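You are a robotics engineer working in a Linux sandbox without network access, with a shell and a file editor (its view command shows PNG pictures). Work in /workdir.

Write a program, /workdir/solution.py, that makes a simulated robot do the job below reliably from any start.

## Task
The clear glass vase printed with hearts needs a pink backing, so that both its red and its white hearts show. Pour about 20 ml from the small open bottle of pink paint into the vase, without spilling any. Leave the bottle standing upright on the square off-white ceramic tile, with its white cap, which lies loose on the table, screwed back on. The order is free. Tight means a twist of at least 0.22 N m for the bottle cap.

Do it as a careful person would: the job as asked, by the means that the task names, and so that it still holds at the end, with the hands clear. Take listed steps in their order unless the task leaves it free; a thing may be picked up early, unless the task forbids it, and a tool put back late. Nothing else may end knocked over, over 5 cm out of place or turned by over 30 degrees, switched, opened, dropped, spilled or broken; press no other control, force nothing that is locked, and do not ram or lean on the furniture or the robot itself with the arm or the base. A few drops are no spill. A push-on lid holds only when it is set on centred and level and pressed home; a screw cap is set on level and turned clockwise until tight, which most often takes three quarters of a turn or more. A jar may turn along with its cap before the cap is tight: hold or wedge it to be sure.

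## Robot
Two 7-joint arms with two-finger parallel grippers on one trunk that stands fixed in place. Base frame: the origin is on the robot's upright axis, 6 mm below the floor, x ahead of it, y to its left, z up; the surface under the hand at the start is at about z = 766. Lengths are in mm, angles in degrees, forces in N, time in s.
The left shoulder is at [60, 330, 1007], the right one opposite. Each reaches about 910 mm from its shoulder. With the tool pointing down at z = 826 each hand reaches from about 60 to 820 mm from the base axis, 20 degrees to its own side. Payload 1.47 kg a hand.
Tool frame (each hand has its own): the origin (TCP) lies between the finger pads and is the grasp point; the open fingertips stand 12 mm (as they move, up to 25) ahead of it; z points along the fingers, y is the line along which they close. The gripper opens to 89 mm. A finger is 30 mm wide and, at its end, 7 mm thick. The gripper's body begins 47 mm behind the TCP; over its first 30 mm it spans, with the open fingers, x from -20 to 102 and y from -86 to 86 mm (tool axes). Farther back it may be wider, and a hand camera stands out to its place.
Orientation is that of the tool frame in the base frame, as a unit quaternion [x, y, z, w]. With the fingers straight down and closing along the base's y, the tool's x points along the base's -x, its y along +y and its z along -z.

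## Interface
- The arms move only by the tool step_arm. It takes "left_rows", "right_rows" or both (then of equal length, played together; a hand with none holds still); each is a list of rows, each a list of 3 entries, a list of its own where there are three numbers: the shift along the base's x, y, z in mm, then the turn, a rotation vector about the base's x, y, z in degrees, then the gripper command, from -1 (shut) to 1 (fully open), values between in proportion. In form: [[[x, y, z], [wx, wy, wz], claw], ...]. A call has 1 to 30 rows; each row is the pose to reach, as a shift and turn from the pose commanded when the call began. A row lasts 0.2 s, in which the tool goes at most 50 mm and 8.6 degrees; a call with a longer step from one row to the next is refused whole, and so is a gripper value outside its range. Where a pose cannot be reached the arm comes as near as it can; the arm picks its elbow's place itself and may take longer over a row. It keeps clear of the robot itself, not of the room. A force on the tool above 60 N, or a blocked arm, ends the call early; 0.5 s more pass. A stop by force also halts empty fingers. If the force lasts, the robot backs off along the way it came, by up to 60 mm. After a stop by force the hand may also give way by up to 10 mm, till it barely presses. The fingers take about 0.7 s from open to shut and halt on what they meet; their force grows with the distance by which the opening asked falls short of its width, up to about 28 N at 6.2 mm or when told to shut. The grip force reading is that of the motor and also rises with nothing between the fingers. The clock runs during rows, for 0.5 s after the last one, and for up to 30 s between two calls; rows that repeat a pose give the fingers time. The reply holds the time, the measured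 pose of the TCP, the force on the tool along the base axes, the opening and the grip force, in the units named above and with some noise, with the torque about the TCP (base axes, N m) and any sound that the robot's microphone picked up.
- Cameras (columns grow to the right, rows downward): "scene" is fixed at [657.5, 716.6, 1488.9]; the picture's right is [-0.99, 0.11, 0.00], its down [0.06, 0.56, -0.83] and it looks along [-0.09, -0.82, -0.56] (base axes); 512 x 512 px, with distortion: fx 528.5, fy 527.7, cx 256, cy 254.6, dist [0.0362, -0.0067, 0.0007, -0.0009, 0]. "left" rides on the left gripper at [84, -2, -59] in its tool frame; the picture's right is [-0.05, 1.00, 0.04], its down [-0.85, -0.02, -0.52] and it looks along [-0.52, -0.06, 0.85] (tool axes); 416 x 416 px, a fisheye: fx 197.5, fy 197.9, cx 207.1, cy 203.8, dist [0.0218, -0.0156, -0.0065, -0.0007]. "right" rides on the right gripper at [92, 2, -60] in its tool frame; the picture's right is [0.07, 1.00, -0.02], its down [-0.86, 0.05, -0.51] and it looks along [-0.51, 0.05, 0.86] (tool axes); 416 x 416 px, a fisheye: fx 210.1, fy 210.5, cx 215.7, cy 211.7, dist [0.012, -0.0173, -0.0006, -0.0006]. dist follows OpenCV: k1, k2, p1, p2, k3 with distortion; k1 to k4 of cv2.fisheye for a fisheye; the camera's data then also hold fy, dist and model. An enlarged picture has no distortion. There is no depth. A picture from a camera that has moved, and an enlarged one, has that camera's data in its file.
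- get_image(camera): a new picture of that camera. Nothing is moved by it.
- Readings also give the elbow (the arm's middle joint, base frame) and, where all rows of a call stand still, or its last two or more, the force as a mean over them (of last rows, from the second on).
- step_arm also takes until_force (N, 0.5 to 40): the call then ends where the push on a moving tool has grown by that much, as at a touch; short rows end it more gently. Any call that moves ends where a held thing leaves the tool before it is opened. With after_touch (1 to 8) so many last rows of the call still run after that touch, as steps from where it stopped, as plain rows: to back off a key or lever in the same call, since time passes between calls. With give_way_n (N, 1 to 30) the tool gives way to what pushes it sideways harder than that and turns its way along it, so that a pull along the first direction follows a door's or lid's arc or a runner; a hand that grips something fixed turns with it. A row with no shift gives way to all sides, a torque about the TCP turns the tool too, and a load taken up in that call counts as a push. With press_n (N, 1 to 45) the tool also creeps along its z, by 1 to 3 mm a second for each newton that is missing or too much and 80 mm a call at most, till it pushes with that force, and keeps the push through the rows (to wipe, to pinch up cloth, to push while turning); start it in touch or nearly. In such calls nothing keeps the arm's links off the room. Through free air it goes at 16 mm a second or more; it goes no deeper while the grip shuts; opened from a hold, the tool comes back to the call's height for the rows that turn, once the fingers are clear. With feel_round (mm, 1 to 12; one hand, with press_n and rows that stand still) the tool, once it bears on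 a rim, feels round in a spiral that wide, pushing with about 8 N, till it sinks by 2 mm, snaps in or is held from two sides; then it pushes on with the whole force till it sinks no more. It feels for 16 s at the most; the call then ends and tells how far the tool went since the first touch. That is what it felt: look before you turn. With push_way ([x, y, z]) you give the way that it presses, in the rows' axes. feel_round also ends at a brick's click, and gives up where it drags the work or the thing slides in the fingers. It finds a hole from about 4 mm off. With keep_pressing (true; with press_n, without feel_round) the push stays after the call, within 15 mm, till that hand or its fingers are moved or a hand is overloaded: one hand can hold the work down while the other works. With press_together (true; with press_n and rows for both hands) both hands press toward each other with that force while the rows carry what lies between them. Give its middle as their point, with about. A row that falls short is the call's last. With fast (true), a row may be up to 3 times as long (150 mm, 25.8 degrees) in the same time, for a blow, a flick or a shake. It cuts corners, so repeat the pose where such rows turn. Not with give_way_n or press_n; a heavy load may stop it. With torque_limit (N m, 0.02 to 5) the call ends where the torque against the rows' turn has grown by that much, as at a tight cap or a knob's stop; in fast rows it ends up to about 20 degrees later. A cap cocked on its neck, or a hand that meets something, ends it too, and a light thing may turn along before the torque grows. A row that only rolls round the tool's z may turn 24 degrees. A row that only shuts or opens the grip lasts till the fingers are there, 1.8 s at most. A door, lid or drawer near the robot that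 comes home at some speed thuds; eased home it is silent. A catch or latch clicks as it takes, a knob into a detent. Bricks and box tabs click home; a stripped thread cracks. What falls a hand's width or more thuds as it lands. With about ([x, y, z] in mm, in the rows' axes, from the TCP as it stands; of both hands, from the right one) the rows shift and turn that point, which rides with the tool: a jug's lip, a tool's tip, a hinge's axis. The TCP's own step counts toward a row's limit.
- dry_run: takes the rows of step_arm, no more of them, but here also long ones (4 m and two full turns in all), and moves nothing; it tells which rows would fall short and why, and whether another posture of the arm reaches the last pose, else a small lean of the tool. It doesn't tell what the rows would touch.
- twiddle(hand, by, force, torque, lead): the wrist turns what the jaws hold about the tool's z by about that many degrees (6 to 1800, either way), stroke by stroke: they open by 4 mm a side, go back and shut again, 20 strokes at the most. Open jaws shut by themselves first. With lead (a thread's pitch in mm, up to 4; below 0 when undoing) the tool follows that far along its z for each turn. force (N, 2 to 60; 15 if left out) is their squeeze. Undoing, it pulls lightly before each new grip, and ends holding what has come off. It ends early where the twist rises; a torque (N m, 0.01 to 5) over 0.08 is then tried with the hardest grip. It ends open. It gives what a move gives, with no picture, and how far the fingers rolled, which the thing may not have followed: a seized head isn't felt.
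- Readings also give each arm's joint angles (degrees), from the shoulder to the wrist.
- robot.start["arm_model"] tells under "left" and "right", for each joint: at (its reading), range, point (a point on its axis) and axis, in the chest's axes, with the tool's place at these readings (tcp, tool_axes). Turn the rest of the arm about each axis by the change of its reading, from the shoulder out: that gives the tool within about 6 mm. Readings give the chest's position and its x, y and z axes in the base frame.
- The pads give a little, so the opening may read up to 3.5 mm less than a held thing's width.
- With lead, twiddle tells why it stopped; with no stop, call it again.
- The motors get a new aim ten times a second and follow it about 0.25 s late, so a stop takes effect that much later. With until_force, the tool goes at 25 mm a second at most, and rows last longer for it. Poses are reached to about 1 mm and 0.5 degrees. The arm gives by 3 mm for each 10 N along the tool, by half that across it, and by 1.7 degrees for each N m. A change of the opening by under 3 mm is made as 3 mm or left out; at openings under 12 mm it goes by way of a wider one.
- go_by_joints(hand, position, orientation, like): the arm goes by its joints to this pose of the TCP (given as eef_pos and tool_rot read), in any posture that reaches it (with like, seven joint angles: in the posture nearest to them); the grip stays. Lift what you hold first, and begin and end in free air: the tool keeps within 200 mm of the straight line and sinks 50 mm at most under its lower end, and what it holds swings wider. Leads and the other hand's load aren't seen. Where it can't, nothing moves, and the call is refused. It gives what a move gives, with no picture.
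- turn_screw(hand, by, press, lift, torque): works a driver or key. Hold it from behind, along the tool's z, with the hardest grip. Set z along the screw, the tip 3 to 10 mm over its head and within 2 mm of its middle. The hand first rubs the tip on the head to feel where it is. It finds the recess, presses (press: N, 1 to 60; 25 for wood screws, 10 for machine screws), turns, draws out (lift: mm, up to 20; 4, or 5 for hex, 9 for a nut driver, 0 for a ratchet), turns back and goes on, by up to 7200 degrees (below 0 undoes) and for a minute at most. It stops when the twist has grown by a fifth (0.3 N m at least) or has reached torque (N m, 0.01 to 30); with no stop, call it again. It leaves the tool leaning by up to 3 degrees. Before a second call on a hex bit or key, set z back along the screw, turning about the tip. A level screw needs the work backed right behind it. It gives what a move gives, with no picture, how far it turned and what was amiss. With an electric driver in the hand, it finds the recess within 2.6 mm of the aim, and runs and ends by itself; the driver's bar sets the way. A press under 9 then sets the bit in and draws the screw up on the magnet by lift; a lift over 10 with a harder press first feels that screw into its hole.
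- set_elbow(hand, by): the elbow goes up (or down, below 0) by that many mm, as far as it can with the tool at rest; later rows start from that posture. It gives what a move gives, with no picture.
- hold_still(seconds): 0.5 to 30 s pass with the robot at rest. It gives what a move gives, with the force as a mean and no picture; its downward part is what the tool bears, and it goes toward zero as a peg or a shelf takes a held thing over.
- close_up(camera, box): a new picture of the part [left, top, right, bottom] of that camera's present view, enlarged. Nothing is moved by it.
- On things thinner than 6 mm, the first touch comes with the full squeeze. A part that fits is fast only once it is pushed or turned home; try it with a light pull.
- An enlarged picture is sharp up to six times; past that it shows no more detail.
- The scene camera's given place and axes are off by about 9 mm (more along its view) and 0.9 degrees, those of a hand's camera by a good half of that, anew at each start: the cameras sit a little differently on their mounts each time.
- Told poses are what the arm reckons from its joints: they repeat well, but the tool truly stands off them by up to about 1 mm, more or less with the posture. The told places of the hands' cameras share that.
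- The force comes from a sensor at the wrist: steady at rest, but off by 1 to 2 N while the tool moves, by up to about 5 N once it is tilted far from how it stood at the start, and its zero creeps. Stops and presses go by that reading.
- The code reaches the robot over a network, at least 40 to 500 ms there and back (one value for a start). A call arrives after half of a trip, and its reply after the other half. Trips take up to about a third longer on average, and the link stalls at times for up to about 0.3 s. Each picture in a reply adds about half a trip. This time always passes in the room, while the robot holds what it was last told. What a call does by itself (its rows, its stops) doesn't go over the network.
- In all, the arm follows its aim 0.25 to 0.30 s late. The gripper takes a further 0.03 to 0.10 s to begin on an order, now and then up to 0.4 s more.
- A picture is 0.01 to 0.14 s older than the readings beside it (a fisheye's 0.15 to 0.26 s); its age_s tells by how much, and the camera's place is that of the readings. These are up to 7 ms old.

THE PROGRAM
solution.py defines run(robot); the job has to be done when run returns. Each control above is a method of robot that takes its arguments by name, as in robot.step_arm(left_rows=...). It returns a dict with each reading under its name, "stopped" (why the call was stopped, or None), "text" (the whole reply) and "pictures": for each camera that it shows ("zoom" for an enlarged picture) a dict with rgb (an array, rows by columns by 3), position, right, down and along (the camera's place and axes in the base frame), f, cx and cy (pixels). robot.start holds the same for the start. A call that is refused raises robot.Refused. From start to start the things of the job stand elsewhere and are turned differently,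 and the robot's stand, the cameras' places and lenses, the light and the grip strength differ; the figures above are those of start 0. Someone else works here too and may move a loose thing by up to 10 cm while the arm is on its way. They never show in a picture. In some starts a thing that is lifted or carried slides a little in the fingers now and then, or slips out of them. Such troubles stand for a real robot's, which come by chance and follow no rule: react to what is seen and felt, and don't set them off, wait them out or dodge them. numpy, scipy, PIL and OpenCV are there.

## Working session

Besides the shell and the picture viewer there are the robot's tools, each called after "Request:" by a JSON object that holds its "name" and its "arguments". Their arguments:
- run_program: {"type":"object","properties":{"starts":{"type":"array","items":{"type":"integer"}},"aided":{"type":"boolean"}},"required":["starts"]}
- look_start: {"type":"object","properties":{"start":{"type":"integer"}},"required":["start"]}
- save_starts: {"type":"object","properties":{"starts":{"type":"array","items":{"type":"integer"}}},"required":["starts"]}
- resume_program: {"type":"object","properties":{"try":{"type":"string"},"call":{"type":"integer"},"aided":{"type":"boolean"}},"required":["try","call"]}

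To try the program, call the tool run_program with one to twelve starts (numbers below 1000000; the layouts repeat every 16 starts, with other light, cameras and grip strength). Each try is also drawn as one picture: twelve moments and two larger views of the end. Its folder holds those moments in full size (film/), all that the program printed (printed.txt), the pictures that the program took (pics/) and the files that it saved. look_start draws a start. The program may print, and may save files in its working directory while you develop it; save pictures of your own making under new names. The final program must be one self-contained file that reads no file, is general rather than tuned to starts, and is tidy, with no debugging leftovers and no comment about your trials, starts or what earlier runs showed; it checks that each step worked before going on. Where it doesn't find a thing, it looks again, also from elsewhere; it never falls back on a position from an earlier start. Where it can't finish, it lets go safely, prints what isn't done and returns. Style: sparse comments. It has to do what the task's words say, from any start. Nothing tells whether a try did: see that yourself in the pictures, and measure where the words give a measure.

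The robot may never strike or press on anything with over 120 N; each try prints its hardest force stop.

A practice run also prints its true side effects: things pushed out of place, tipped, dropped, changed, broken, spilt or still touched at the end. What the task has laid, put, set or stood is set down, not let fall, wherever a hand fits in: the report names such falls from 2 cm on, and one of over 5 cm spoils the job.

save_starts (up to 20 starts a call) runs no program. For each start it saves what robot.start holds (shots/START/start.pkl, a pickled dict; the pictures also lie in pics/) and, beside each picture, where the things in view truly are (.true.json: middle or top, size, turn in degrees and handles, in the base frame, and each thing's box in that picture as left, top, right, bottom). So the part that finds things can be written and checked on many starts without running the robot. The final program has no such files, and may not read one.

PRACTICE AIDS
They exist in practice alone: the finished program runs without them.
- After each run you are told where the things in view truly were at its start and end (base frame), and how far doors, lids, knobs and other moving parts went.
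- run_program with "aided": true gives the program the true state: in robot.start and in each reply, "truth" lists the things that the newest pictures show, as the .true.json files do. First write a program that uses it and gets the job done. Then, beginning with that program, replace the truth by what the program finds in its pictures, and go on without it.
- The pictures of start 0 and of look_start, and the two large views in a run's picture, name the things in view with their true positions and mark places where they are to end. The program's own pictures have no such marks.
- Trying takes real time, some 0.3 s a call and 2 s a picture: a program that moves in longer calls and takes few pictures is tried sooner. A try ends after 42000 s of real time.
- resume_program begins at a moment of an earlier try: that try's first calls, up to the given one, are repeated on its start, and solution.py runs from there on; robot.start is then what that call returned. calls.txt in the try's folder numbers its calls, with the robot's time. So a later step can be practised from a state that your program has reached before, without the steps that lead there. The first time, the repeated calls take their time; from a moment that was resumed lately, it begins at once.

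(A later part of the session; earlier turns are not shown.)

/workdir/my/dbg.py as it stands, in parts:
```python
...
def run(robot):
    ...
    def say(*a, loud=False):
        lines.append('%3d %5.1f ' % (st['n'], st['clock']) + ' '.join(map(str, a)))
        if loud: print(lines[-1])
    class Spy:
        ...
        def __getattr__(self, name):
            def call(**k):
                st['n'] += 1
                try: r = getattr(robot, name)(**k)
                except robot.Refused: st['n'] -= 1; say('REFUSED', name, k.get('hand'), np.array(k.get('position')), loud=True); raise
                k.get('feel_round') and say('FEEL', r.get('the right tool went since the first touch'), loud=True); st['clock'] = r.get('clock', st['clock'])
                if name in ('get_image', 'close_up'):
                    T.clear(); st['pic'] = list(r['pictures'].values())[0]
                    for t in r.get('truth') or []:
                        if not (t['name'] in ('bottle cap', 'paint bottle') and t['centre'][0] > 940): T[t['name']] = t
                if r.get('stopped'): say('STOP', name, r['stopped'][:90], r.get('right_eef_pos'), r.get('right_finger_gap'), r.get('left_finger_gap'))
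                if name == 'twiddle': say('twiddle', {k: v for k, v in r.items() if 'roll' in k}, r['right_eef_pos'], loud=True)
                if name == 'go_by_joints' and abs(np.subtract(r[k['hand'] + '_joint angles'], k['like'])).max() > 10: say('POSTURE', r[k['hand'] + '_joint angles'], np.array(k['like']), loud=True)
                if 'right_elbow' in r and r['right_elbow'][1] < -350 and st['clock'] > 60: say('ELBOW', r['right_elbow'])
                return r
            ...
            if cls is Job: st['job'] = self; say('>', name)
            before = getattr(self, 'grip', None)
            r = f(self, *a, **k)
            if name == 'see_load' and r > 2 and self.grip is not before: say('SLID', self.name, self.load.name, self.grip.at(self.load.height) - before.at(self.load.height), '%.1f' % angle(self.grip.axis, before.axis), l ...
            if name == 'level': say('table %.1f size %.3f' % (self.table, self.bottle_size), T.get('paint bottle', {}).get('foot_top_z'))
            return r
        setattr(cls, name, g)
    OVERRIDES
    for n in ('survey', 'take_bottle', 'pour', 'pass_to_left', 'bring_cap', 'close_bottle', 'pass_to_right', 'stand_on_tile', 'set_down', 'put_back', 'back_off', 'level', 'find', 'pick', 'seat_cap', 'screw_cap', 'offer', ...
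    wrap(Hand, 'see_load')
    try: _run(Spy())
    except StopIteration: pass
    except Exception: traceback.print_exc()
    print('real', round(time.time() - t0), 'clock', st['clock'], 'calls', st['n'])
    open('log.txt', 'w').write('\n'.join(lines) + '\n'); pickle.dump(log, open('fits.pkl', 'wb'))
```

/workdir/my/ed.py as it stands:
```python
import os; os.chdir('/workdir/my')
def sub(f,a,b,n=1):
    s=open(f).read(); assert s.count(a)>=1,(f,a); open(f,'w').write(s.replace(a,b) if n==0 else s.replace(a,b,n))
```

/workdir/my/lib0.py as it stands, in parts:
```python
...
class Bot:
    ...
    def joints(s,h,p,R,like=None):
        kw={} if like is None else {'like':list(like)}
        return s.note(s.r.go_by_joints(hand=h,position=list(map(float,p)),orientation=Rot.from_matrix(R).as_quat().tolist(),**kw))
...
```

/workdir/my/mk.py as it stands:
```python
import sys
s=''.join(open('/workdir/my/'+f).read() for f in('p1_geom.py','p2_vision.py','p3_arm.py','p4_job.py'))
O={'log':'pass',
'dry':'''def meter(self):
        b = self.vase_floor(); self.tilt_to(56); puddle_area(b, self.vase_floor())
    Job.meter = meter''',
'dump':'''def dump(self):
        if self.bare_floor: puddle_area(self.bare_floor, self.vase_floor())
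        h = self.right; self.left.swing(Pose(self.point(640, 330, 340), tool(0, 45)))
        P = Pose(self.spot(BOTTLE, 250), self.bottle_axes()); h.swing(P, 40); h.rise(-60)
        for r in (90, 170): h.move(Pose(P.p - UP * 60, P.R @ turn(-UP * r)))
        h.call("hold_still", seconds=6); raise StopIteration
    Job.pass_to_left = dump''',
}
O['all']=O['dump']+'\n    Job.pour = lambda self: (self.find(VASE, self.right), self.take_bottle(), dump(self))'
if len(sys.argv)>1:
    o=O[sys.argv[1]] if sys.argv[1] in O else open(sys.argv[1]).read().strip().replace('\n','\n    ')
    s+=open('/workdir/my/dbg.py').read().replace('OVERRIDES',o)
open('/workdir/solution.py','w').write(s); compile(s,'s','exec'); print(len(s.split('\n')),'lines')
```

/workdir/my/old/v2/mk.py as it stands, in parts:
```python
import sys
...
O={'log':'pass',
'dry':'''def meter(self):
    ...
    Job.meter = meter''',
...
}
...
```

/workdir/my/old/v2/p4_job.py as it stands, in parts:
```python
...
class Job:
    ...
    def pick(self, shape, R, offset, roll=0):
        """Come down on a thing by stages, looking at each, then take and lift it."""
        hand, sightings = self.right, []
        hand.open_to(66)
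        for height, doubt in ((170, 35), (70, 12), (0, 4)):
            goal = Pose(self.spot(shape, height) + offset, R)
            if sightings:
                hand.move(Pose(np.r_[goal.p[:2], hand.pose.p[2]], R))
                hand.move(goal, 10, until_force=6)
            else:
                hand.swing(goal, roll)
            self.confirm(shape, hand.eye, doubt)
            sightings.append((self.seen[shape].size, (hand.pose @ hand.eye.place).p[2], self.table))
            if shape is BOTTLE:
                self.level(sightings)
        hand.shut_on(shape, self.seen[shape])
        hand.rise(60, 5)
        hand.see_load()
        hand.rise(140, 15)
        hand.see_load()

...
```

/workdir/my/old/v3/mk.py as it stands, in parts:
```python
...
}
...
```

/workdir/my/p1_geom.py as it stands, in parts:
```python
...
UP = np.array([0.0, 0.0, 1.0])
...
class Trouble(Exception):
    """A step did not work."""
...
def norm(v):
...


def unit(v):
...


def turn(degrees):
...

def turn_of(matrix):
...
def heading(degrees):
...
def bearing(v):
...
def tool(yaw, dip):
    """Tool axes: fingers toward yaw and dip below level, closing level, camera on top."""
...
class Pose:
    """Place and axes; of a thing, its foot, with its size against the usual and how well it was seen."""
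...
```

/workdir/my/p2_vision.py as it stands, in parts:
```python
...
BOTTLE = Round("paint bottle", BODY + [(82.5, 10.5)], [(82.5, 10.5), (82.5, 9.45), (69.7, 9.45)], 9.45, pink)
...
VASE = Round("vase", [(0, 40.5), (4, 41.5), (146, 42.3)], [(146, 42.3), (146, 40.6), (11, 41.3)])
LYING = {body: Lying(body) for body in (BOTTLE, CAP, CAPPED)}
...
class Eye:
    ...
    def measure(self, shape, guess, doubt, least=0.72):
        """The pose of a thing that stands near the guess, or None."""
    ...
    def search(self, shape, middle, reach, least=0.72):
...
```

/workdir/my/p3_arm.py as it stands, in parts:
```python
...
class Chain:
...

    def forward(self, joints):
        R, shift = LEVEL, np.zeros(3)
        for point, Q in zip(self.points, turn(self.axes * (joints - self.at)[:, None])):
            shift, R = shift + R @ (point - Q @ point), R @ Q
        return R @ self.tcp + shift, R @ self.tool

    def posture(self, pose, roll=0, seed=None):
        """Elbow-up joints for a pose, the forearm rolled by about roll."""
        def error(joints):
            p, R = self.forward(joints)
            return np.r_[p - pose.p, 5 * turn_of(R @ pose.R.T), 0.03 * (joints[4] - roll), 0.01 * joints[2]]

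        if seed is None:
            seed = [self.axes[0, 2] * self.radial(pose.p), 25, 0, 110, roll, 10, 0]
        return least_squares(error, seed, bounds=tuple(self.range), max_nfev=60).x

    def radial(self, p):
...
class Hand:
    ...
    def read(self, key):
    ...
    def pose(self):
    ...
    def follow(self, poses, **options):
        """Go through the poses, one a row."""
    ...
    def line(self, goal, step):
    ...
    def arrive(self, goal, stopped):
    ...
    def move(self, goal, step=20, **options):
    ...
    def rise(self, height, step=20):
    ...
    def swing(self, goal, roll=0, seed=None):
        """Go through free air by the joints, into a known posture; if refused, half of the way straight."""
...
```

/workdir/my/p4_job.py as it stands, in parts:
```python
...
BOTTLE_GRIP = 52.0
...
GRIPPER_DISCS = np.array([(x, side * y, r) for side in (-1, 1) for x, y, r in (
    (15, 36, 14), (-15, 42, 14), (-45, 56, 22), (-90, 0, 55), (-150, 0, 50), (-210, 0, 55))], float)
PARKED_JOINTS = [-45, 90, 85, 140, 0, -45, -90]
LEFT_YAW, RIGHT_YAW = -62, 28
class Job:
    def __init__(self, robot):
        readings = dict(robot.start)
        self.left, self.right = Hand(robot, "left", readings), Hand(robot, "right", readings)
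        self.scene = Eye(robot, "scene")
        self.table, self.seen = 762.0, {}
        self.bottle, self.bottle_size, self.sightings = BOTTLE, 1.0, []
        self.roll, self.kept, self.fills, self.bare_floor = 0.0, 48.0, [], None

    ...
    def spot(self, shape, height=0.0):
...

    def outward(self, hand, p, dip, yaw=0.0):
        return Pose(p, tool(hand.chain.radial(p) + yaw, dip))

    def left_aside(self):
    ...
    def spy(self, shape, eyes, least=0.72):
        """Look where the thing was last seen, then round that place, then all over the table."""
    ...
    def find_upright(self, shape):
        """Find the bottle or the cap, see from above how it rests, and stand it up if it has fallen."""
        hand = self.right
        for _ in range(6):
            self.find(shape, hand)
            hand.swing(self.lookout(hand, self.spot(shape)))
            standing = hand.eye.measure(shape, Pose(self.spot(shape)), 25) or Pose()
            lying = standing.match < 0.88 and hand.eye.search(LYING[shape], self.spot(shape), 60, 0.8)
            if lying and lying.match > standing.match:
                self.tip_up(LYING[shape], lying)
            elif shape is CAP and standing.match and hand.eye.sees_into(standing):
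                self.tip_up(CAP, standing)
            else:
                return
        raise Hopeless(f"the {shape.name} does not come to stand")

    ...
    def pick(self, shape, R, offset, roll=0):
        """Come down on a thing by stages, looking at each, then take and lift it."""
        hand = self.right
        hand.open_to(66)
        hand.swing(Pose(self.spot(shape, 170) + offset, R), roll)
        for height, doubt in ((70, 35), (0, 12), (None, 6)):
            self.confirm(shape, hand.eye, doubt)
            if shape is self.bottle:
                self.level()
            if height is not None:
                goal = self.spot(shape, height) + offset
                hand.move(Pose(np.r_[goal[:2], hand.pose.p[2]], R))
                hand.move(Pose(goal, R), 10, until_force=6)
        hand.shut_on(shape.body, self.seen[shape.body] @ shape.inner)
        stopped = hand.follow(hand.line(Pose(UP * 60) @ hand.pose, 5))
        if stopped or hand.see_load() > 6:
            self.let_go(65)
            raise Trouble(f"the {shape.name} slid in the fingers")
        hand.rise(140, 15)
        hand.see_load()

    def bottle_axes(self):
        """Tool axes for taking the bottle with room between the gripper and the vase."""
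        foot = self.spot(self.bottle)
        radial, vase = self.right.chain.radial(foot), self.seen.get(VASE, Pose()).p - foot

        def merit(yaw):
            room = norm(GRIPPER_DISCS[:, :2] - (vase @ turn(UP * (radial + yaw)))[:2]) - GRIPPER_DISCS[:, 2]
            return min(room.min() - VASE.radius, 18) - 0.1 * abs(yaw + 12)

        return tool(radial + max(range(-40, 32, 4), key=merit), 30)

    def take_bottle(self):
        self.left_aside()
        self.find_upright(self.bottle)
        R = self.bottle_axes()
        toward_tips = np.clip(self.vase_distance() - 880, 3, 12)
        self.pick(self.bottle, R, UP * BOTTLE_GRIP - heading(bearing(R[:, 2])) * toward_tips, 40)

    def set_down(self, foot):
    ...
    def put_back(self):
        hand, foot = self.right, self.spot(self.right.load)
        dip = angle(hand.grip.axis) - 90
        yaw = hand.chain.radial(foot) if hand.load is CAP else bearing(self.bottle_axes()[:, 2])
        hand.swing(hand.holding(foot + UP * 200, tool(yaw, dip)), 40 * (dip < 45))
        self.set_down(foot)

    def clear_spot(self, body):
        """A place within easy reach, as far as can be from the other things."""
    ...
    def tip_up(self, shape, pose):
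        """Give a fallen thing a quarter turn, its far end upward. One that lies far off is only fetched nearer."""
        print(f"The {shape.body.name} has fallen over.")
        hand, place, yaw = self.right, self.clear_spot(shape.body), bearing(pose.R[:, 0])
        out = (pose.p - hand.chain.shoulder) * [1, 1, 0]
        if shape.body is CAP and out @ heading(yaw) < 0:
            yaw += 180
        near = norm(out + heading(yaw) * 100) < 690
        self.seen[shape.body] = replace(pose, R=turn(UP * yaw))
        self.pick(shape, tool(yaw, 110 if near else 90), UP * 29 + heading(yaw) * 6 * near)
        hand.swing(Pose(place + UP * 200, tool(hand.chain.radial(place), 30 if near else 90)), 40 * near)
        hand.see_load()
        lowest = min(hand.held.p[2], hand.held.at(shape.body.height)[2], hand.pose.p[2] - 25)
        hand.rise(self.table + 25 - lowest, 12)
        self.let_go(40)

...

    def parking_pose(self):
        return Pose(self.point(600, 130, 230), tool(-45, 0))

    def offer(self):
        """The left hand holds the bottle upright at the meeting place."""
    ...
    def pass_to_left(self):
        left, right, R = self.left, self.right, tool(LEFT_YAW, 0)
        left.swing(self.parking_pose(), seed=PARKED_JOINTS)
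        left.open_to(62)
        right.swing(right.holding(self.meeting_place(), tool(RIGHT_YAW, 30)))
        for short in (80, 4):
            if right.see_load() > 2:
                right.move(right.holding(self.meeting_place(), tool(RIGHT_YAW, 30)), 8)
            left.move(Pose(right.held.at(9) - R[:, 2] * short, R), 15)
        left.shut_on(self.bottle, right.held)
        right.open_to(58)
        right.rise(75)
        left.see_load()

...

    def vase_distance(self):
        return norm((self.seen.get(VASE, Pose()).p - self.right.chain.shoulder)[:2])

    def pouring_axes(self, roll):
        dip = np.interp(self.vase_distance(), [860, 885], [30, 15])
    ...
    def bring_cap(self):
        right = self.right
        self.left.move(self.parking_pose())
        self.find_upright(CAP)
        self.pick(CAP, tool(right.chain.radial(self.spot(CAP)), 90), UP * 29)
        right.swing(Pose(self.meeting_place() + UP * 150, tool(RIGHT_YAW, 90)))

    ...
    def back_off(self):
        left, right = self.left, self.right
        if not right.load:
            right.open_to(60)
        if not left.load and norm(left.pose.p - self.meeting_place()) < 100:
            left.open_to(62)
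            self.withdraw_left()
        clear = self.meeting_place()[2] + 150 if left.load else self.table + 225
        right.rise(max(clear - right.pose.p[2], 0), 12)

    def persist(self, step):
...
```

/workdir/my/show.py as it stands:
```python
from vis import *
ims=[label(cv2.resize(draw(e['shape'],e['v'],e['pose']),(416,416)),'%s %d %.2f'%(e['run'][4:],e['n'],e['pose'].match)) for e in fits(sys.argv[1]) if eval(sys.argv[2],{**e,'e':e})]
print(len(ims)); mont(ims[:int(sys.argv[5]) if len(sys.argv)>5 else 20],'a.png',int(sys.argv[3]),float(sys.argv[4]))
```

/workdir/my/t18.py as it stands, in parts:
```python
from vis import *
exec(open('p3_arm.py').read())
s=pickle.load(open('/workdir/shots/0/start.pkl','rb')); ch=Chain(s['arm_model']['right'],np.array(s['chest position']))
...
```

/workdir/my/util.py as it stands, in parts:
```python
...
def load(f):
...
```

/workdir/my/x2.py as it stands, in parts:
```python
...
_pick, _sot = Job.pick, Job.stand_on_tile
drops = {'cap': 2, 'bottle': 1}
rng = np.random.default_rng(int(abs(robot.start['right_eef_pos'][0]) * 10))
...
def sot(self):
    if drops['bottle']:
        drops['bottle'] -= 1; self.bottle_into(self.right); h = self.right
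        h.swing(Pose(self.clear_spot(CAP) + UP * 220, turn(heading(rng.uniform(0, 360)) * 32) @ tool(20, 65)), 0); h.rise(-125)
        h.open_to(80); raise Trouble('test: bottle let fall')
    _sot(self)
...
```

View /workdir/my/a.png

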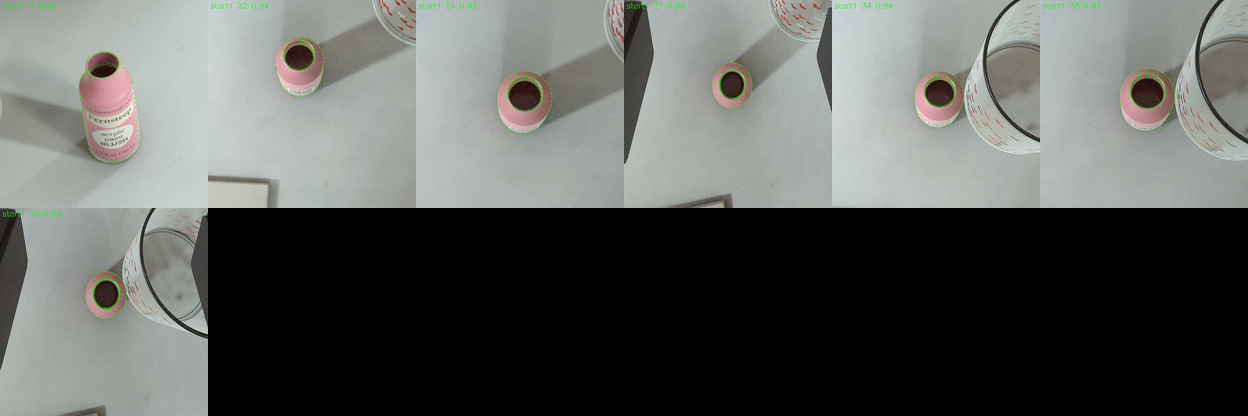

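```bash
cd /workdir/my && cat > edit3.py <<'E'
from ed import sub
A='p3_arm.py'
sub(A,'''        """Elbow-up joints for a pose, the forearm rolled by about roll."""''','''        """Elbow-up joints for a pose, the forearm rolled by about roll to either side."""''')
sub(A,'0.03 * (joints[4] - roll), 0.01 * joints[2]]','0.03 * (abs(joints[4]) - roll), 0.01 * joints[2]]')
sub(A,'''        if seed is None:
            seed = [self.axes[0, 2] * self.radial(pose.p), 25, 0, 110, roll, 10, 0]
        return least_squares(error, seed, bounds=tuple(self.range), max_nfev=60).x
''','''        seeds, bounds = [seed], self.range.copy()
        if seed is None:
            seeds = [[self.axes[0, 2] * self.radial(pose.p), 25, 0, 110, side, 10, 0] for side in {roll, -roll}]
            bounds[:, 2] = -30, 30
        solutions = [least_squares(error, seed, bounds=tuple(bounds), max_nfev=60) for seed in seeds]
        return min(solutions, key=lambda solution: solution.cost).x
''')
E
python edit3.py; python t18.py;  python show.py 021_start3 '"cap" in kind and 224<n<250' 6 0.5
```

```text
420 -40 [ -8 -29  30 155 -74  33 114]        -289  0 [ 11  42  30 145  68 -79  -5]        -261  0
420 -12 [ -1 -22  30 169  45 -30 -14]        -303  0 [  9  35  12 163  24 -79   1]        -285  0
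420   0 [ 48 -27 -26 171  37 -34 -34]        -412  0 [-22  40  30 165   4 -80 -20]        -390  0
420  28 [-36  -5  10 153 -84 -51  37]        -338  0 [-30  34   9 158 -52 -62 -13]        -427  0
465 -40 [-10 -18  30 146 -80  37 118]        -296  0 [  8  44  30 136  67 -77 -13]        -270  0
465 -12 [ 13  -9  14 160  48 -35 -23]        -317  0 [  5  35  16 155  24 -72  -5]        -299  0
465   0 [ 45 -16 -30 164  21 -33 -20]        -374  0 [-21  39  30 158   5 -72 -20]        -384  0
465  28 [-19   2  -3 145 -81 -48  39]        -352  0 [-28  35  10 150 -51 -58  -8]        -420  0
545 -40 [ 17  -1   2 131 -87  43 119]        -313  0 [  8  49  29 118  67 -72 -26]        -271  0
545 -12 [ 27   4  -4 144  45 -33 -26]        -300  0 [  1  39  19 140  26 -63 -13]        -310  0
545   0 [ -4   1  12 150   0 -30   0]        -322  0 [-19  41  30 143   8 -61 -22]        -378  0
545  28 [ 12  15 -30 128 -79 -50  47]        -331  0 [-39  43  28 136 -48 -43 -11]        -460  0
620 -40 [ 45  14 -30 116 -81  36 114]        -267  0 [  8  57  28  97  69 -68 -40]        -265  0
620 -12 [ 33  16 -14 129  44 -27 -25]        -270  0 [  1  44  19 125  29 -54 -21]        -308  0
620   0 [-17  14  30 133  16 -27 -18]        -338  0 [-16  46  30 128  11 -51 -26]        -373  0
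620  28 [ 12  28 -30 108 -80 -51  59]        -317  0 [-36  50  30 119 -52 -34  -4]        -459  0
700 -40 [ 40  29 -30  98 -68  31 104]        -233  0 [ 12  71  30  64  73 -64 -61]        -244  0
700 -12 [ 38  29 -24 111  42 -18 -20]        -234  0 [  6  51  15 105  34 -43 -27]        -289  0
700   0 [-11  27  29 112  37 -22 -43]        -337  0 [-13  53  30 109  16 -41 -33]        -362  0
700  28 [ -20   26   30  102   81   17 -107] -362  0 [  7  60 -23  86 -62 -53  48]        -317  0
780 -40 [ 35  45 -30  76 -50  31  89]        -216  0 [ 33  61 -30  73 -63  25 111]        -200  0
780 -12 [ 27  40 -30  87 -51  -5  71]        -253  0 [ 19  61  -4  82  41 -26 -24]        -241  0
780   0 [  8  38   7  90  40 -11 -40]        -291  0 [ -7  63  30  85  26 -30 -46]        -338  0
780  28 [-16  41  30  83  56  15 -87]        -366  0 [ -2  84 -22  29 -88 -45  90]        -359  2
14
```

View /workdir/my/a.png

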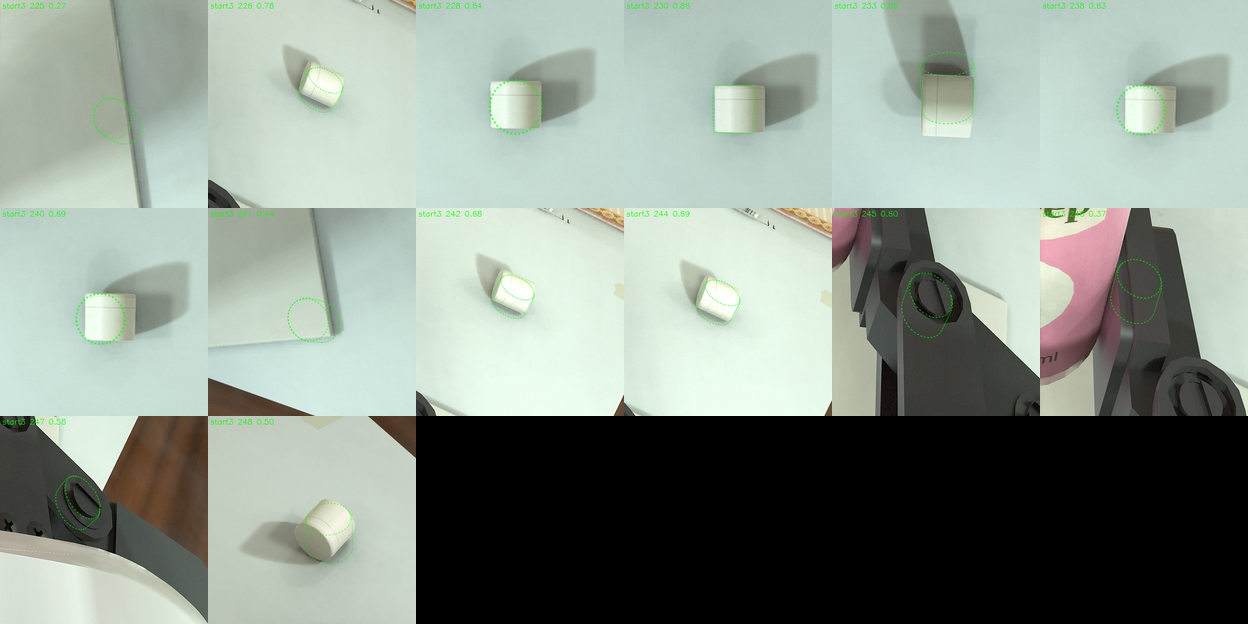

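```bash
cd /workdir/my && diff old/v4/p3_arm.py p3_arm.py | head -30; cp old/v4/p3_arm.py p3_arm.py && cat > edit4.py <<'E'
from ed import sub
A='p3_arm.py'
sub(A,'''    def forward(self, joints):
        R, shift = LEVEL, np.zeros(3)
        for point, Q in zip(self.points, turn(self.axes * (joints - self.at)[:, None])):
            shift, R = shift + R @ (point - Q @ point), R @ Q
        return R @ self.tcp + shift, R @ self.tool
''','''    def forward(self, joints):
        """The tool's place and axes, and the elbow's place."""
        R, shift, places = LEVEL, np.zeros(3), []
        for point, Q in zip(self.points, turn(self.axes * (joints - self.at)[:, None])):
            places.append(R @ point + shift)
            shift, R = shift + R @ (point - Q @ point), R @ Q
        return R @ self.tcp + shift, R @ self.tool, places[3]
''')
sub(A,'''        """Elbow-up joints for a pose, the forearm rolled by about roll."""
        def error(joints):
            p, R = self.forward(joints)
            return np.r_[p - pose.p, 5 * turn_of(R @ pose.R.T), 0.03 * (joints[4] - roll), 0.01 * joints[2]]

        if seed is None:
            seed = [self.axes[0, 2] * self.radial(pose.p), 25, 0, 110, roll, 10, 0]
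        return least_squares(error, seed, bounds=tuple(self.range), max_nfev=60).x
''','''        """Joints for a pose, the forearm rolled by about roll; with no seed, the elbow is up and tucked in."""
        def error(joints):
            p, R, elbow = self.forward(joints)
            out = 0 if seed else max(abs(elbow[1]) - abs(self.shoulder[1]) - 10, 0)
            return np.r_[p - pose.p, 5 * turn_of(R @ pose.R.T), 0.03 * (joints[4] - roll), 0.01 * joints[2], 0.1 * out]

        start = seed or [self.axes[0, 2] * self.radial(pose.p), 25, 0, 110, roll, 10, 0]
        return least_squares(error, start, bounds=tuple(self.range), max_nfev=60).x
''')
E
python edit4.py; python t18.py; cat > t19.py <<'E'
from t18 import *
import json
exec(open('p4_job.py').read())
for s in range(16):
    d=json.load(open(glob.glob(f'/workdir/shots/{s}/pics/*scene.true.json')[0])); d=d if isinstance(d,list) else d.get('things',d)
    T={t['name']:np.array(t.get('centre')) for t in d}
    foot=T['paint bottle']; radial=ch.radial(foot); vase=T['heart print vase']-foot
    def room(yaw): return (norm(GRIPPER_DISCS[:, :2] - (vase @ turn(UP * (radial + yaw)))[:2]) - GRIPPER_DISCS[:, 2]).min()-VASE.radius
    y=max(range(-40,32,4),key=lambda y:min(room(y),18)-.1*abs(y+12))
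    P=Pose(foot+UP*180,tool(radial+y,30)); j=ch.posture(P,40)
    print(s,foot[:2],int(norm((foot-ch.shoulder)[:2])),'vase',int(norm(vase[:2])),int(bearing(vase)-radial),'yaw',y,'room %.0f %.0f'%(room(y),room(-12)),j.round(),int(elbow(j)[1]))
E
python t19.py
```

```text
24c24
<         """Elbow-up joints for a pose, the forearm rolled by about roll."""
---
>         """Elbow-up joints for a pose, the forearm rolled by about roll to either side."""
27c27
<             return np.r_[p - pose.p, 5 * turn_of(R @ pose.R.T), 0.03 * (joints[4] - roll), 0.01 * joints[2]]
---
>             return np.r_[p - pose.p, 5 * turn_of(R @ pose.R.T), 0.03 * (abs(joints[4]) - roll), 0.01 * joints[2]]
28a29
>         seeds, bounds = [seed], self.range.copy()
30,31c31,34
<             seed = [self.axes[0, 2] * self.radial(pose.p), 25, 0, 110, roll, 10, 0]
<         return least_squares(error, seed, bounds=tuple(self.range), max_nfev=60).x
---
>             seeds = [[self.axes[0, 2] * self.radial(pose.p), 25, 0, 110, side, 10, 0] for side in {roll, -roll}]
>             bounds[:, 2] = -30, 30
>         solutions = [least_squares(error, seed, bounds=tuple(bounds), max_nfev=60) for seed in seeds]
>         return min(solutions, key=lambda solution: solution.cost).x
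420 -40 [ 24   4  20 142  97 -59 -40]        -284  0 [ 42  35   1 147  74 -61   2]        -186  0
420 -12 [ -3 -22  32 169  43 -29 -12]        -298  0 [  9  35  12 163  24 -79   1]        -285  0
420   0 [  9 -24  -1 174   1 -30  -1]        -342  0 [ -6  36  14 165   2 -80  -9]        -340  0
420  28 [-64  -6  37 153 -83 -54  38]        -326  0 [ 28  49 -45 152 -48 -91  15]        -247  0
465 -40 [-24  24  69 133  85 -76 -43]        -340  0 [ 39  38   0 138  73 -59  -4]        -191  0
465 -12 [ 13  -9  14 160  48 -35 -23]        -317  0 [  5  35  16 155  24 -72  -5]        -299  0
465   0 [ 17 -14  -7 165   5 -32  -5]        -341  0 [ -6  35  15 158   2 -72  -9]        -340  0
465  28 [   7  -19   -5  150   98   29 -120] -340  0 [ 22  45 -38 145 -49 -81  17]        -270  0
545 -40 [  1  26  39 115  87 -66 -52]        -295  0 [ 22  45  13 119  72 -62 -21]        -227  0
545 -12 [ 27   4  -4 144  45 -33 -26]        -300  0 [  1  39  19 140  26 -63 -13]        -310  0
545   0 [ -4   1  12 150   0 -30   0]        -322  0 [ -6  37  16 144   4 -60 -11]        -340  0
545  28 [  13   -4  -11  134  100   29 -121] -332  0 [ 35  61 -53 126 -45 -84  40]        -210  0
620 -40 [  9  37  29  93  88 -64 -63]        -272  0 [ 22  53  10  98  77 -57 -35]        -221  0
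620 -12 [ 33  16 -14 129  44 -27 -25]        -270  0 [  1  44  19 125  29 -54 -21]        -308  0
620   0 [-19  14  33 133  18 -27 -20]        -341  0 [ -6  43  17 129   6 -50 -15]        -340  0
620  28 [ -17   10   22  119   96   25 -117] -340  0 [ 31  66 -53 108 -45 -77  51]        -221  0
700 -40 [ 75  66 -78 102  38  17  35]         -80  0 [ 14  70  26  64  76 -61 -60]        -237  0
700 -12 [ 38  29 -24 111  42 -18 -20]        -234  0 [  6  51  14 105  34 -43 -26]        -288  0
700   0 [-11  27  29 112  37 -22 -43]        -337  0 [ -6  51  21 110  11 -40 -22]        -340  0
700  28 [  -9   24   16  102   86   22 -108] -340  0 [ 28  81 -65  81 -40 -74  73]        -235  0
780 -40 [ 59  73 -77  77  36  26  40]        -114  0 [ 56  88 -70  76  37  16  51]        -115  0
780 -12 [ 37  44 -31  89  40  -6 -13]        -208  0 [ 19  61  -4  82  41 -26 -24]        -241  0
780   0 [  8  38   7  90  40 -11 -40]        -291  0 [ -8  63  31  85  27 -30 -48]        -340  0
780  28 [ -7  39  17  81  68  21 -92]        -341  0 [  -6   56   16   76   94   20 -123] -341  0
0 [ 648. -239.] 594 vase 246 -11 yaw -12 room 177 177 [ 35.  11. -13. 133.  45. -29. -26.] -279
1 [720. -84.] 704 vase 119 -56 yaw -12 room 28 28 [ 49.  30. -23. 110.  42. -18. -20.] -201
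2 [ 522. -279.] 464 vase 395 5 yaw -12 room 315 315 [ -1. -12.  26. 159.  48. -32. -22.] -307
3 [ 625. -165.] 588 vase 192 4 yaw -12 room 114 114 [ 37.  11.  -7. 135.  43. -31. -24.] -270
4 [ 794. -160.] 753 vase 109 -16 yaw -12 room 42 42 [ 42.  39. -27.  97.  40. -11. -16.] -200
5 [ 611. -249.] 556 vase 302 -27 yaw -12 room 224 224 [ 28.   6.  -5. 142.  45. -33. -25.] -295
6 [665. -43.] 669 vase 176 8 yaw -12 room 96 96 [ 57.  23. -24. 118.  42. -20. -21.] -207
7 [ 575. -222.] 526 vase 202 46 yaw -12 room 108 108 [ 29.   2.  -1. 148.  44. -35. -23.] -300
8 [ 689. -251.] 633 vase 162 -8 yaw -12 room 93 93 [ 31.  18. -13. 126.  43. -27. -24.] -267
9 [715.  37.] 750 vase 221 -61 yaw -12 room 129 129 [ 61.  38. -30.  98.  40.  -9. -15.] -155
10 [ 767. -179.] 722 vase 183 114 yaw -12 room 48 48 [ 43.  33. -27. 105.  41. -14. -18.] -213
11 [ 678. -253.] 622 vase 284 72 yaw -12 room 174 174 [ 36.  16. -18. 128.  44. -26. -25.] -268
12 [537.  11.] 586 vase 357 -32 yaw -12 room 276 276 [ 56.  11.  -7. 136.  43. -31. -24.] -245
13 [ 655. -160.] 618 vase 174 2 yaw -12 room 98 98 [ 46.  15. -18. 129.  45. -26. -25.] -253
14 [ 641. -275.] 583 vase 220 -10 yaw -12 room 152 152 [ 28.  10.  -9. 136.  45. -30. -26.] -290
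15 [ 704. -290.] 645 vase 171 -23 yaw -12 room 97 97 [ 27.  20. -14. 123.  43. -26. -24.] -272
```

```bash
cd /workdir/my && cat > edit5.py <<'E'
from ed import sub
J='p4_job.py'
sub(J,'''        self.bottle, self.bottle_size, self.sightings = BOTTLE, 1.0, []
''','''        self.bottle, self.bottle_size, self.sightings, self.bumped = BOTTLE, 1.0, [], ""
''')
sub(J,'''            lying = standing.match < 0.88 and hand.eye.search(LYING[shape], self.spot(shape), 60, 0.8)
            if lying and lying.match > standing.match:
                self.tip_up(LYING[shape], lying)
''','''            lying = standing.match < 0.88 and hand.eye.search(LYING[shape], self.spot(shape), 60)
            if lying and lying.match > standing.match:
                across = hand.eye.measure(LYING[shape], lying @ Pose(R=turn(UP * 90)), 14) or lying
                self.tip_up(LYING[shape], max(lying, across, key=lambda pose: pose.match))
''')
sub(J,'''                goal = self.spot(shape, height) + offset
                hand.move(Pose(np.r_[goal[:2], hand.pose.p[2]], R))
                hand.move(Pose(goal, R), 10, until_force=6)
''','''                goal = Pose(self.spot(shape, height) + offset, R)
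                hand.move(Pose(np.r_[goal.p[:2], hand.pose.p[2]], R))
                self.bumped = hand.follow(hand.line(goal, 10) + [goal], until_force=6)
                hand.arrive(goal, self.bumped)
''')
sub(J,'''    def bottle_axes(self):
        """Tool axes for taking the bottle with room between the gripper and the vase."""
        foot = self.spot(self.bottle)
        radial, vase = self.right.chain.radial(foot), self.seen.get(VASE, Pose()).p - foot

        def merit(yaw):
            room = norm(GRIPPER_DISCS[:, :2] - (vase @ turn(UP * (radial + yaw)))[:2]) - GRIPPER_DISCS[:, 2]
            return min(room.min() - VASE.radius, 18) - 0.1 * abs(yaw + 12)

        return tool(radial + max(range(-40, 32, 4), key=merit), 30)

    def take_bottle(self):
        self.left_aside()
        self.find_upright(self.bottle)
        R = self.bottle_axes()
        toward_tips = np.clip(self.vase_distance() - 880, 3, 12)
        self.pick(self.bottle, R, UP * BOTTLE_GRIP - heading(bearing(R[:, 2])) * toward_tips, 40)
''','''    def room(self, yaw):
        """The gap to the vase of a gripper that takes the bottle from the side."""
        vase = (self.seen.get(VASE, Pose()).p - self.spot(self.bottle)) @ turn(UP * yaw)
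        return (norm(GRIPPER_DISCS[:, :2] - vase[:2]) - GRIPPER_DISCS[:, 2]).min() - VASE.radius

    def bottle_yaw(self):
        best = self.right.chain.radial(self.spot(self.bottle)) - 12
        return max(best + np.arange(-20, 29, 4), key=lambda yaw: min(self.room(yaw), 18) - 0.1 * abs(yaw - best))

    def take_bottle(self):
        self.left_aside()
        self.find_upright(self.bottle)
        self.spy(VASE, [self.right.eye])
        if self.room(self.bottle_yaw()) < 4:
            self.move_clear(self.spot(self.bottle) - self.spot(VASE))
        elif self.bumped and self.room(self.bottle_yaw()) > 22:
            self.move_clear(self.clear_spot(self.bottle) - self.spot(self.bottle))
        yaw, toward_tips = self.bottle_yaw(), np.clip(self.distance(VASE) - 880, 3, 12)
        self.pick(self.bottle, tool(yaw, 30), UP * BOTTLE_GRIP - heading(yaw) * toward_tips, 40)

    def move_clear(self, free_side):
        """Lift the bottle out of a tight place from above, and stand it where there is room."""
        lean = np.interp(self.distance(self.bottle), [640, 760], [0, 24])
        R = turn(heading(self.right.chain.radial(self.spot(self.bottle)) - 90) * lean) @ tool(bearing(free_side), 100)
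        self.pick(self.bottle, R, UP * 50 - R[:, 2] * 17 + unit(free_side) * 4)
        self.seen[self.bottle] = Pose(self.clear_spot(self.bottle))
        self.put_back()
''')
sub(J,"else bearing(self.bottle_axes()[:, 2])","else self.bottle_yaw()")
sub(J,'''    def vase_distance(self):
        return norm((self.seen.get(VASE, Pose()).p - self.right.chain.shoulder)[:2])

''','')
sub(J,'''    def outward(self''','''    def distance(self, shape):
        return norm((self.seen.get(shape, Pose()).p - self.right.chain.shoulder)[:2])

    def outward(self''')
s=open(J).read().replace('self.vase_distance()','self.distance(VASE)'); open(J,'w').write(s)
sub(J,"30 if near else 90)), 40 * near)","30 if near else 90)))")
sub(J,'''        self.left.move(self.parking_pose())
''','''        self.left.move(Pose(self.point(640, 280, 240), tool(-25, 0)))
''')
sub(J,'''    def parking_pose(self):
        return Pose(self.point(600, 130, 230), tool(-45, 0))

''','')
sub(J,'left.swing(self.parking_pose(), seed=PARKED_JOINTS)','left.swing(Pose(self.point(600, 130, 230), tool(-45, 0)), seed=ELBOW_OUT)')
sub(J,'PARKED_JOINTS =','ELBOW_OUT =')
sub(J,'''        right.rise(max(clear - right.pose.p[2], 0), 12)
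''','''        if right.follow(right.line(Pose(UP * max(clear - right.pose.p[2], 0)) @ right.pose, 12)):
            raise Trouble("the right hand cannot rise")
''')
sub('dbg.py',"                if name == 'twiddle'","                if 'leant' in r.get('text', ''): say('LEANT', [l for l in r['text'].split('\\n') if 'leant' in l], loud=True)\n                if name == 'twiddle'")
sub('dbg.py',"'tip_up', ","'tip_up', 'move_clear', ")
sub('dbg.py',".max() > 10: say('POSTURE'",".max() > 25: say('POSTURE'")
sub('mk.py','self.bottle_axes()','tool(self.bottle_yaw(), 30)')
E
python edit5.py; cat > t20.py <<'E'
from t18 import *
for d in (620,660,700,730,760):
  for rel in (90,-90,135,180):
    lean=np.interp(d,[640,760],[0,24]); R=turn(heading(20.-90)*lean)@tool(20+rel,100); o=[]
    for h in (68,238,268):
        p=np.r_[(ch.shoulder+heading(20.)*d)[:2],760+h]; j=ch.posture(Pose(p,R)); f=ch.forward(j); o+=['%.0f/%.0f'%(norm(f[0]-p),norm(turn_of(f[1]@R.T)))]
    print(d,rel,o,j.round(),(R[:,2]@heading(20.)).round(2))
E
python t20.py
```

```text
620 90 ['0/0', '0/0', '0/0'] [ 33.  32. -14.  65.  -3.  84. -89.] -0.0
620 -90 ['0/0', '0/0', '0/0'] [ 7. 32. 14. 65.  3. 84. 89.] -0.0
620 135 ['0/0', '0/0', '0/0'] [  31.   24.  -11.   78.   -3.   71. -133.] 0.12
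620 180 ['0/0', '0/0', '0/0'] [ 42.  23. -29.  83.  12.  67. 173.] 0.17
660 90 ['0/0', '0/0', '0/0'] [ 30.  39. -13.  54.  -2.  84. -89.] 0.07
660 -90 ['0/0', '0/0', '0/0'] [10. 39. 13. 54.  2. 84. 89.] 0.07
660 135 ['0/0', '0/0', '0/0'] [  30.   29.  -11.   71.   -2.   69. -133.] 0.19
660 180 ['0/0', '0/0', '0/0'] [ 45.  30. -36.  76.  20.  66. 169.] 0.24
700 90 ['0/0', '0/0', '0/0'] [ 30.  41. -13.  54.  -2.  75. -87.] 0.2
700 -90 ['0/0', '0/0', '0/0'] [10. 41. 13. 54.  2. 75. 87.] 0.2
700 135 ['0/0', '0/0', '0/0'] [  30.   32.  -11.   70.   -2.   59. -132.] 0.32
700 180 ['0/0', '0/0', '0/0'] [ 31.  29. -15.  76.   9.  54. 175.] 0.37
730 90 ['0/0', '0/0', '0/0'] [ 30.  43. -13.  53.  -2.  68. -86.] 0.3
730 -90 ['0/0', '0/0', '0/0'] [10. 43. 13. 53.  2. 68. 86.] 0.3
730 135 ['0/0', '0/0', '0/0'] [  30.   34.  -11.   69.   -2.   52. -132.] 0.42
730 180 ['0/0', '0/0', '0/0'] [ 29.  32. -13.  75.   9.  46. 175.] 0.47
760 90 ['0/0', '0/0', '0/0'] [ 29.  45. -13.  51.  -2.  61. -85.] 0.4
760 -90 ['0/0', '0/0', '0/0'] [11. 45. 13. 51.  2. 61. 85.] 0.4
760 135 ['0/0', '0/0', '0/0'] [  29.   37.  -12.   68.   -2.   45. -131.] 0.51
760 180 ['0/0', '0/0', '0/0'] [ 28.  35. -11.  73.   9.  39. 175.] 0.56
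```

```bash
cd /workdir/my && sed -i 's/\[640, 760\], \[0, 24\]/[660, 760], [0, 20]/' p4_job.py && sed -i 's/\[640,760\],\[0,24\]/[660,760],[0,20]/' t20.py && python t20.py | grep ' 90 ' ; cat > x3.py <<'E'
def stop(self): raise StopIteration
Job.meter = stop
E
python mk.py x3.py
```

```text
620 90 ['0/0', '0/0', '0/0'] [ 33.  32. -14.  65.  -3.  84. -89.] -0.0
660 90 ['0/0', '0/0', '0/0'] [ 28.  47. -11.  39.  -2.  94. -90.] -0.0
700 90 ['0/0', '0/0', '0/0'] [ 28.  49. -11.  38.  -2.  86. -88.] 0.14
730 90 ['0/0', '0/0', '0/0'] [ 27.  51. -11.  36.  -2.  80. -87.] 0.24
760 90 ['0/0', '0/0', '0/0'] [ 27.  55. -11.  32.  -1.  74. -86.] 0.34
1137 lines
```

Request:
{"name": "resume_program", "arguments": {"try": "021_start1", "call": 31, "aided": true}}

```text
start 1: the program ran to its end; ended at 162 s after 80 calls; force stops 0; side effects: paint pink is still touched; picture: runs/023_start1/film.png
truly, at the start (base frame, mm): paint bottle middle [720.0, -84.0, 797.0], turned 165.0 degrees; heart print vase middle [816.0, -155.0, 829.0], turned 35.0 degrees; ceramic tile middle [542.0, -43.0, 759.0], turned 108.0 degrees; bottle cap middle [443.0, -193.0, 768.0], turned -114.0 degrees; string art plaque middle [589.0, -412.0, 919.0], turned 171.0 degrees
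truly, at the end (base frame, mm): paint bottle middle [749.0, -143.0, 997.0], turned 51.0 degrees; heart print vase middle [749.0, -140.0, 829.0], turned 34.0 degrees; ceramic tile middle [542.0, -43.0, 759.0], turned 108.0 degrees; gem bowl middle [757.0, 137.0, 795.0], turned -136.0 degrees; teaspoon middle [637.0, 237.0, 763.0], turned 0.0 degrees; nozzle cap middle [941.0, -342.0, 866.0], turned -159.0 degrees; LED tea light middle [885.0, 86.0, 773.0], turned -69.0 degrees; butterfly box flap middle [615.0, -370.0, 812.0], turned to -0.0 degrees (shut 0.0, open 95.0); string art plaque middle [589.0, -412.0, 919.0], turned 171.0 degrees; paint brush middle [646.0, -337.0, 760.0], turned -11.0 degrees; LED tea light middle [878.0, 178.0, 773.0], turned -76.0 degrees; glue bottle middle [941.0, -342.0, 807.0], turned -159.0 degrees; rose print box flap middle [906.0, -393.0, 829.0], turned to 0.0 degrees (shut 0.0, open 95.0); round bead case middle [762.0, -487.0, 898.0], turned -92.0 degrees; paint dish middle [867.0, 263.0, 769.0], turned -141.0 degrees; bottle cap middle [966.0, -430.0, 942.0], turned -129.0 degrees
truly, parts that move: butterfly box flap turns from 0 (shut) to 95 (open) degrees: -0 at the start, -0 to -0 on the way, -0 at the end; butterfly box lid turns from 0 (shut) to 115 (open) degrees: -0 at the start, -0 to -0 on the way, -0 at the end; bead case lid turns from 0 (shut) to 130 (open) degrees: -0 at the start, -0 to -0 on the way, -0 at the end; rose print box flap turns from 0 (shut) to 95 (open) degrees: 0 at the start, 0 to 0 on the way, 0 at the end
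real 288 clock 161.9 calls 80
```

```bash
cd /workdir/my && sed -i 's/\[660, 760\], \[0, 20\]/[650, 760], [0, 22]/' p4_job.py; grep -v fingers ../runs/023_start1/log.txt | cut -c1-140 | sed -n '6,48p'
```

```text
 19  58.9 > pour
 20  63.0 > find
 22  64.2 fit vase looks measure [ 750.3 -139.6  762. ] tilt 0.0 size 0.998 match 0.99 err [1.3 0.4 5.9] 0
 22  64.2 > take_bottle
 23  65.9 > find_upright
 23  65.9 > find
 25  66.9 fit paint bottle looks measure [722.6 -79.2 762. ] tilt 0.0 size 0.977 match 0.94 err [2.6 4.8 5.5] 0
 27  68.9 fit paint bottle find_upright measure [722.7 -81.7 762. ] tilt 0.0 size 0.991 match 0.92 err [2.7 2.3 6.1] 0
 28  68.9 fit vase looks measure [ 750.3 -138.4  762. ] tilt 0.0 size 0.996 match 0.94 err [1.3 1.6 5.7] 0
 28  68.9 > move_clear
 28  68.9 > pick
 31  74.8 fit paint bottle confirm measure [717.7 -79.5 762. ] tilt 0.0 size 0.987 match 0.88 err [-2.3  4.5  6. ] 0
 31  74.8 > level
 31  74.8 table 758.5 size 1.000 [756.0, 839.0]
 34  81.9 fit paint bottle confirm measure [718.9 -81.7 758.5] tilt 0.0 size 0.999 match 0.88 err [-1.1  2.3  2.9] 0
 34  81.9 > level
 34  81.9 table 758.4 size 1.000 [756.0, 839.0]
 37  87.5 fit paint bottle confirm measure [719.4 -82.  758.4] tilt 0.0 size 0.993 match 0.92 err [-0.6  2.   2.6] 0
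 37  87.5 > level
 37  87.5 table 757.8 size 1.002 [756.0, 839.0]
 40  93.0 fit paint bottle g see_load [726.  -79.2 815.9] tilt 7.8 size 1.000 match 0.94 err [-0.6  0.5  1.1] 8
 40  93.0 SLID right paint bottle [-0.2  0.   3.3] 1.5
 42  96.2 fit paint bottle g see_load [726.5 -79.6 955.6] tilt 8.3 size 1.000 match 0.92 err [-0.5  0.1  1.7] 8
 42  96.2 > put_back
 43  99.6 > set_down
 44  99.6 fit paint bottle g see_load [444.5  56.7 957.7] tilt 1.7 size 1.000 match 0.97 err [ 1.1 -0.4  1.2] 2
 46 103.1 fit paint bottle g see_load [444.3  57.1 828.1] tilt 2.5 size 1.000 match 0.92 err [1.  0.4 1.6] 3
 48 105.1 fit paint bottle g see_load [444.2  56.3 788.1] tilt 1.8 size 1.000 match 0.95 err [1.  0.3 1.5] 2
 50 109.8 STOP step_arm stopped in row 13 (right hand): the force on the tool changed by as much as was asked; the [453.3, 61.1, 827.4] 32.8
 53 115.8 > pick
 56 120.4 fit paint bottle confirm measure [445.8  58.6 757.8] tilt 0.0 size 1.000 match 0.93 err [1.8 2.6 2.3] 0
 56 120.4 > level
 56 120.4 table 757.8 size 1.002 [756.0, 839.0]
 59 127.3 fit paint bottle confirm measure [444.2  56.7 757.8] tilt 0.0 size 1.001 match 0.95 err [0.2 0.7 2.3] 0
 59 127.3 > level
 59 127.3 table 757.8 size 1.002 [756.0, 839.0]
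 62 133.0 fit paint bottle confirm measure [443.3  55.6 757.8] tilt 0.0 size 0.999 match 0.88 err [-0.7 -0.4  2.2] 0
 62 133.0 > level
 62 133.0 table 757.8 size 1.002 [756.0, 839.0]
 65 138.9 fit paint bottle g see_load [444.   57.1 816.9] tilt 1.0 size 1.000 match 0.85 err [-0.3 -0.5  1.4] 0
 67 142.2 fit paint bottle g see_load [443.7  56.9 957.4] tilt 0.9 size 1.000 match 0.89 err [-0.7 -0.7  1.9] 0
 68 144.2 > find
 70 146.0 fit vase looks measure [ 750.9 -144.1  757.8] tilt 0.0 size 0.997 match 0.88 err [ 1.9 -4.1  1.6] 0
```

View /workdir/runs/023_start1/film.png

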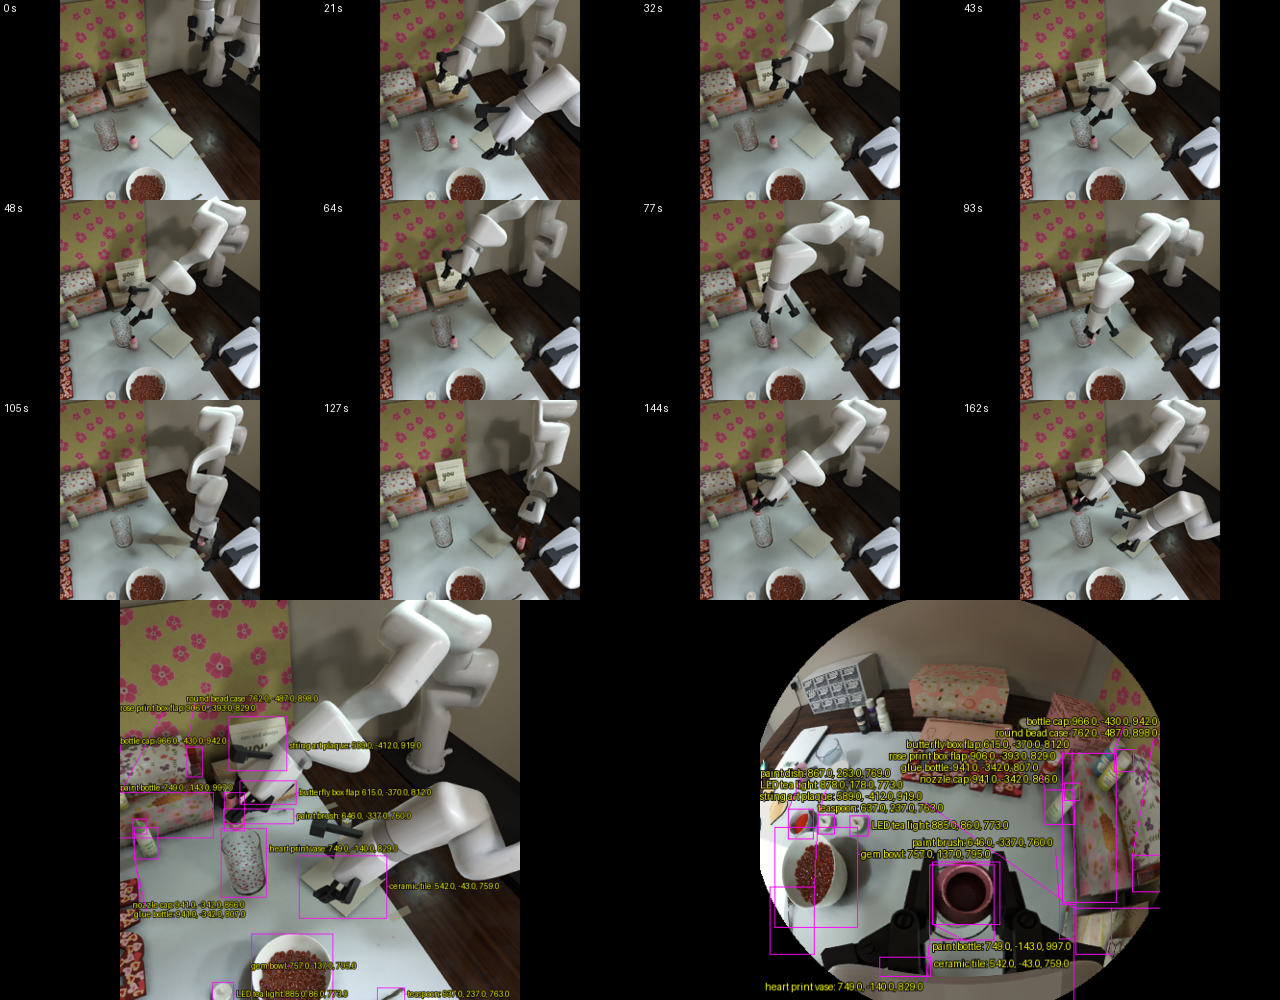

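```bash
cd /workdir/my && python - <<'E'
from ed import sub
sub('x2.py',"turn(heading(rng.uniform(0, 360)) * 32) @ tool(20, 65)), 0); h.rise(-125)","tool(rng.uniform(-140, 180), 112)), 0); h.rise(-140)")
sub('x2.py',"'cap': 2","'cap': 1")
E
python mk.py x2.py
```

```text
1153 lines
```

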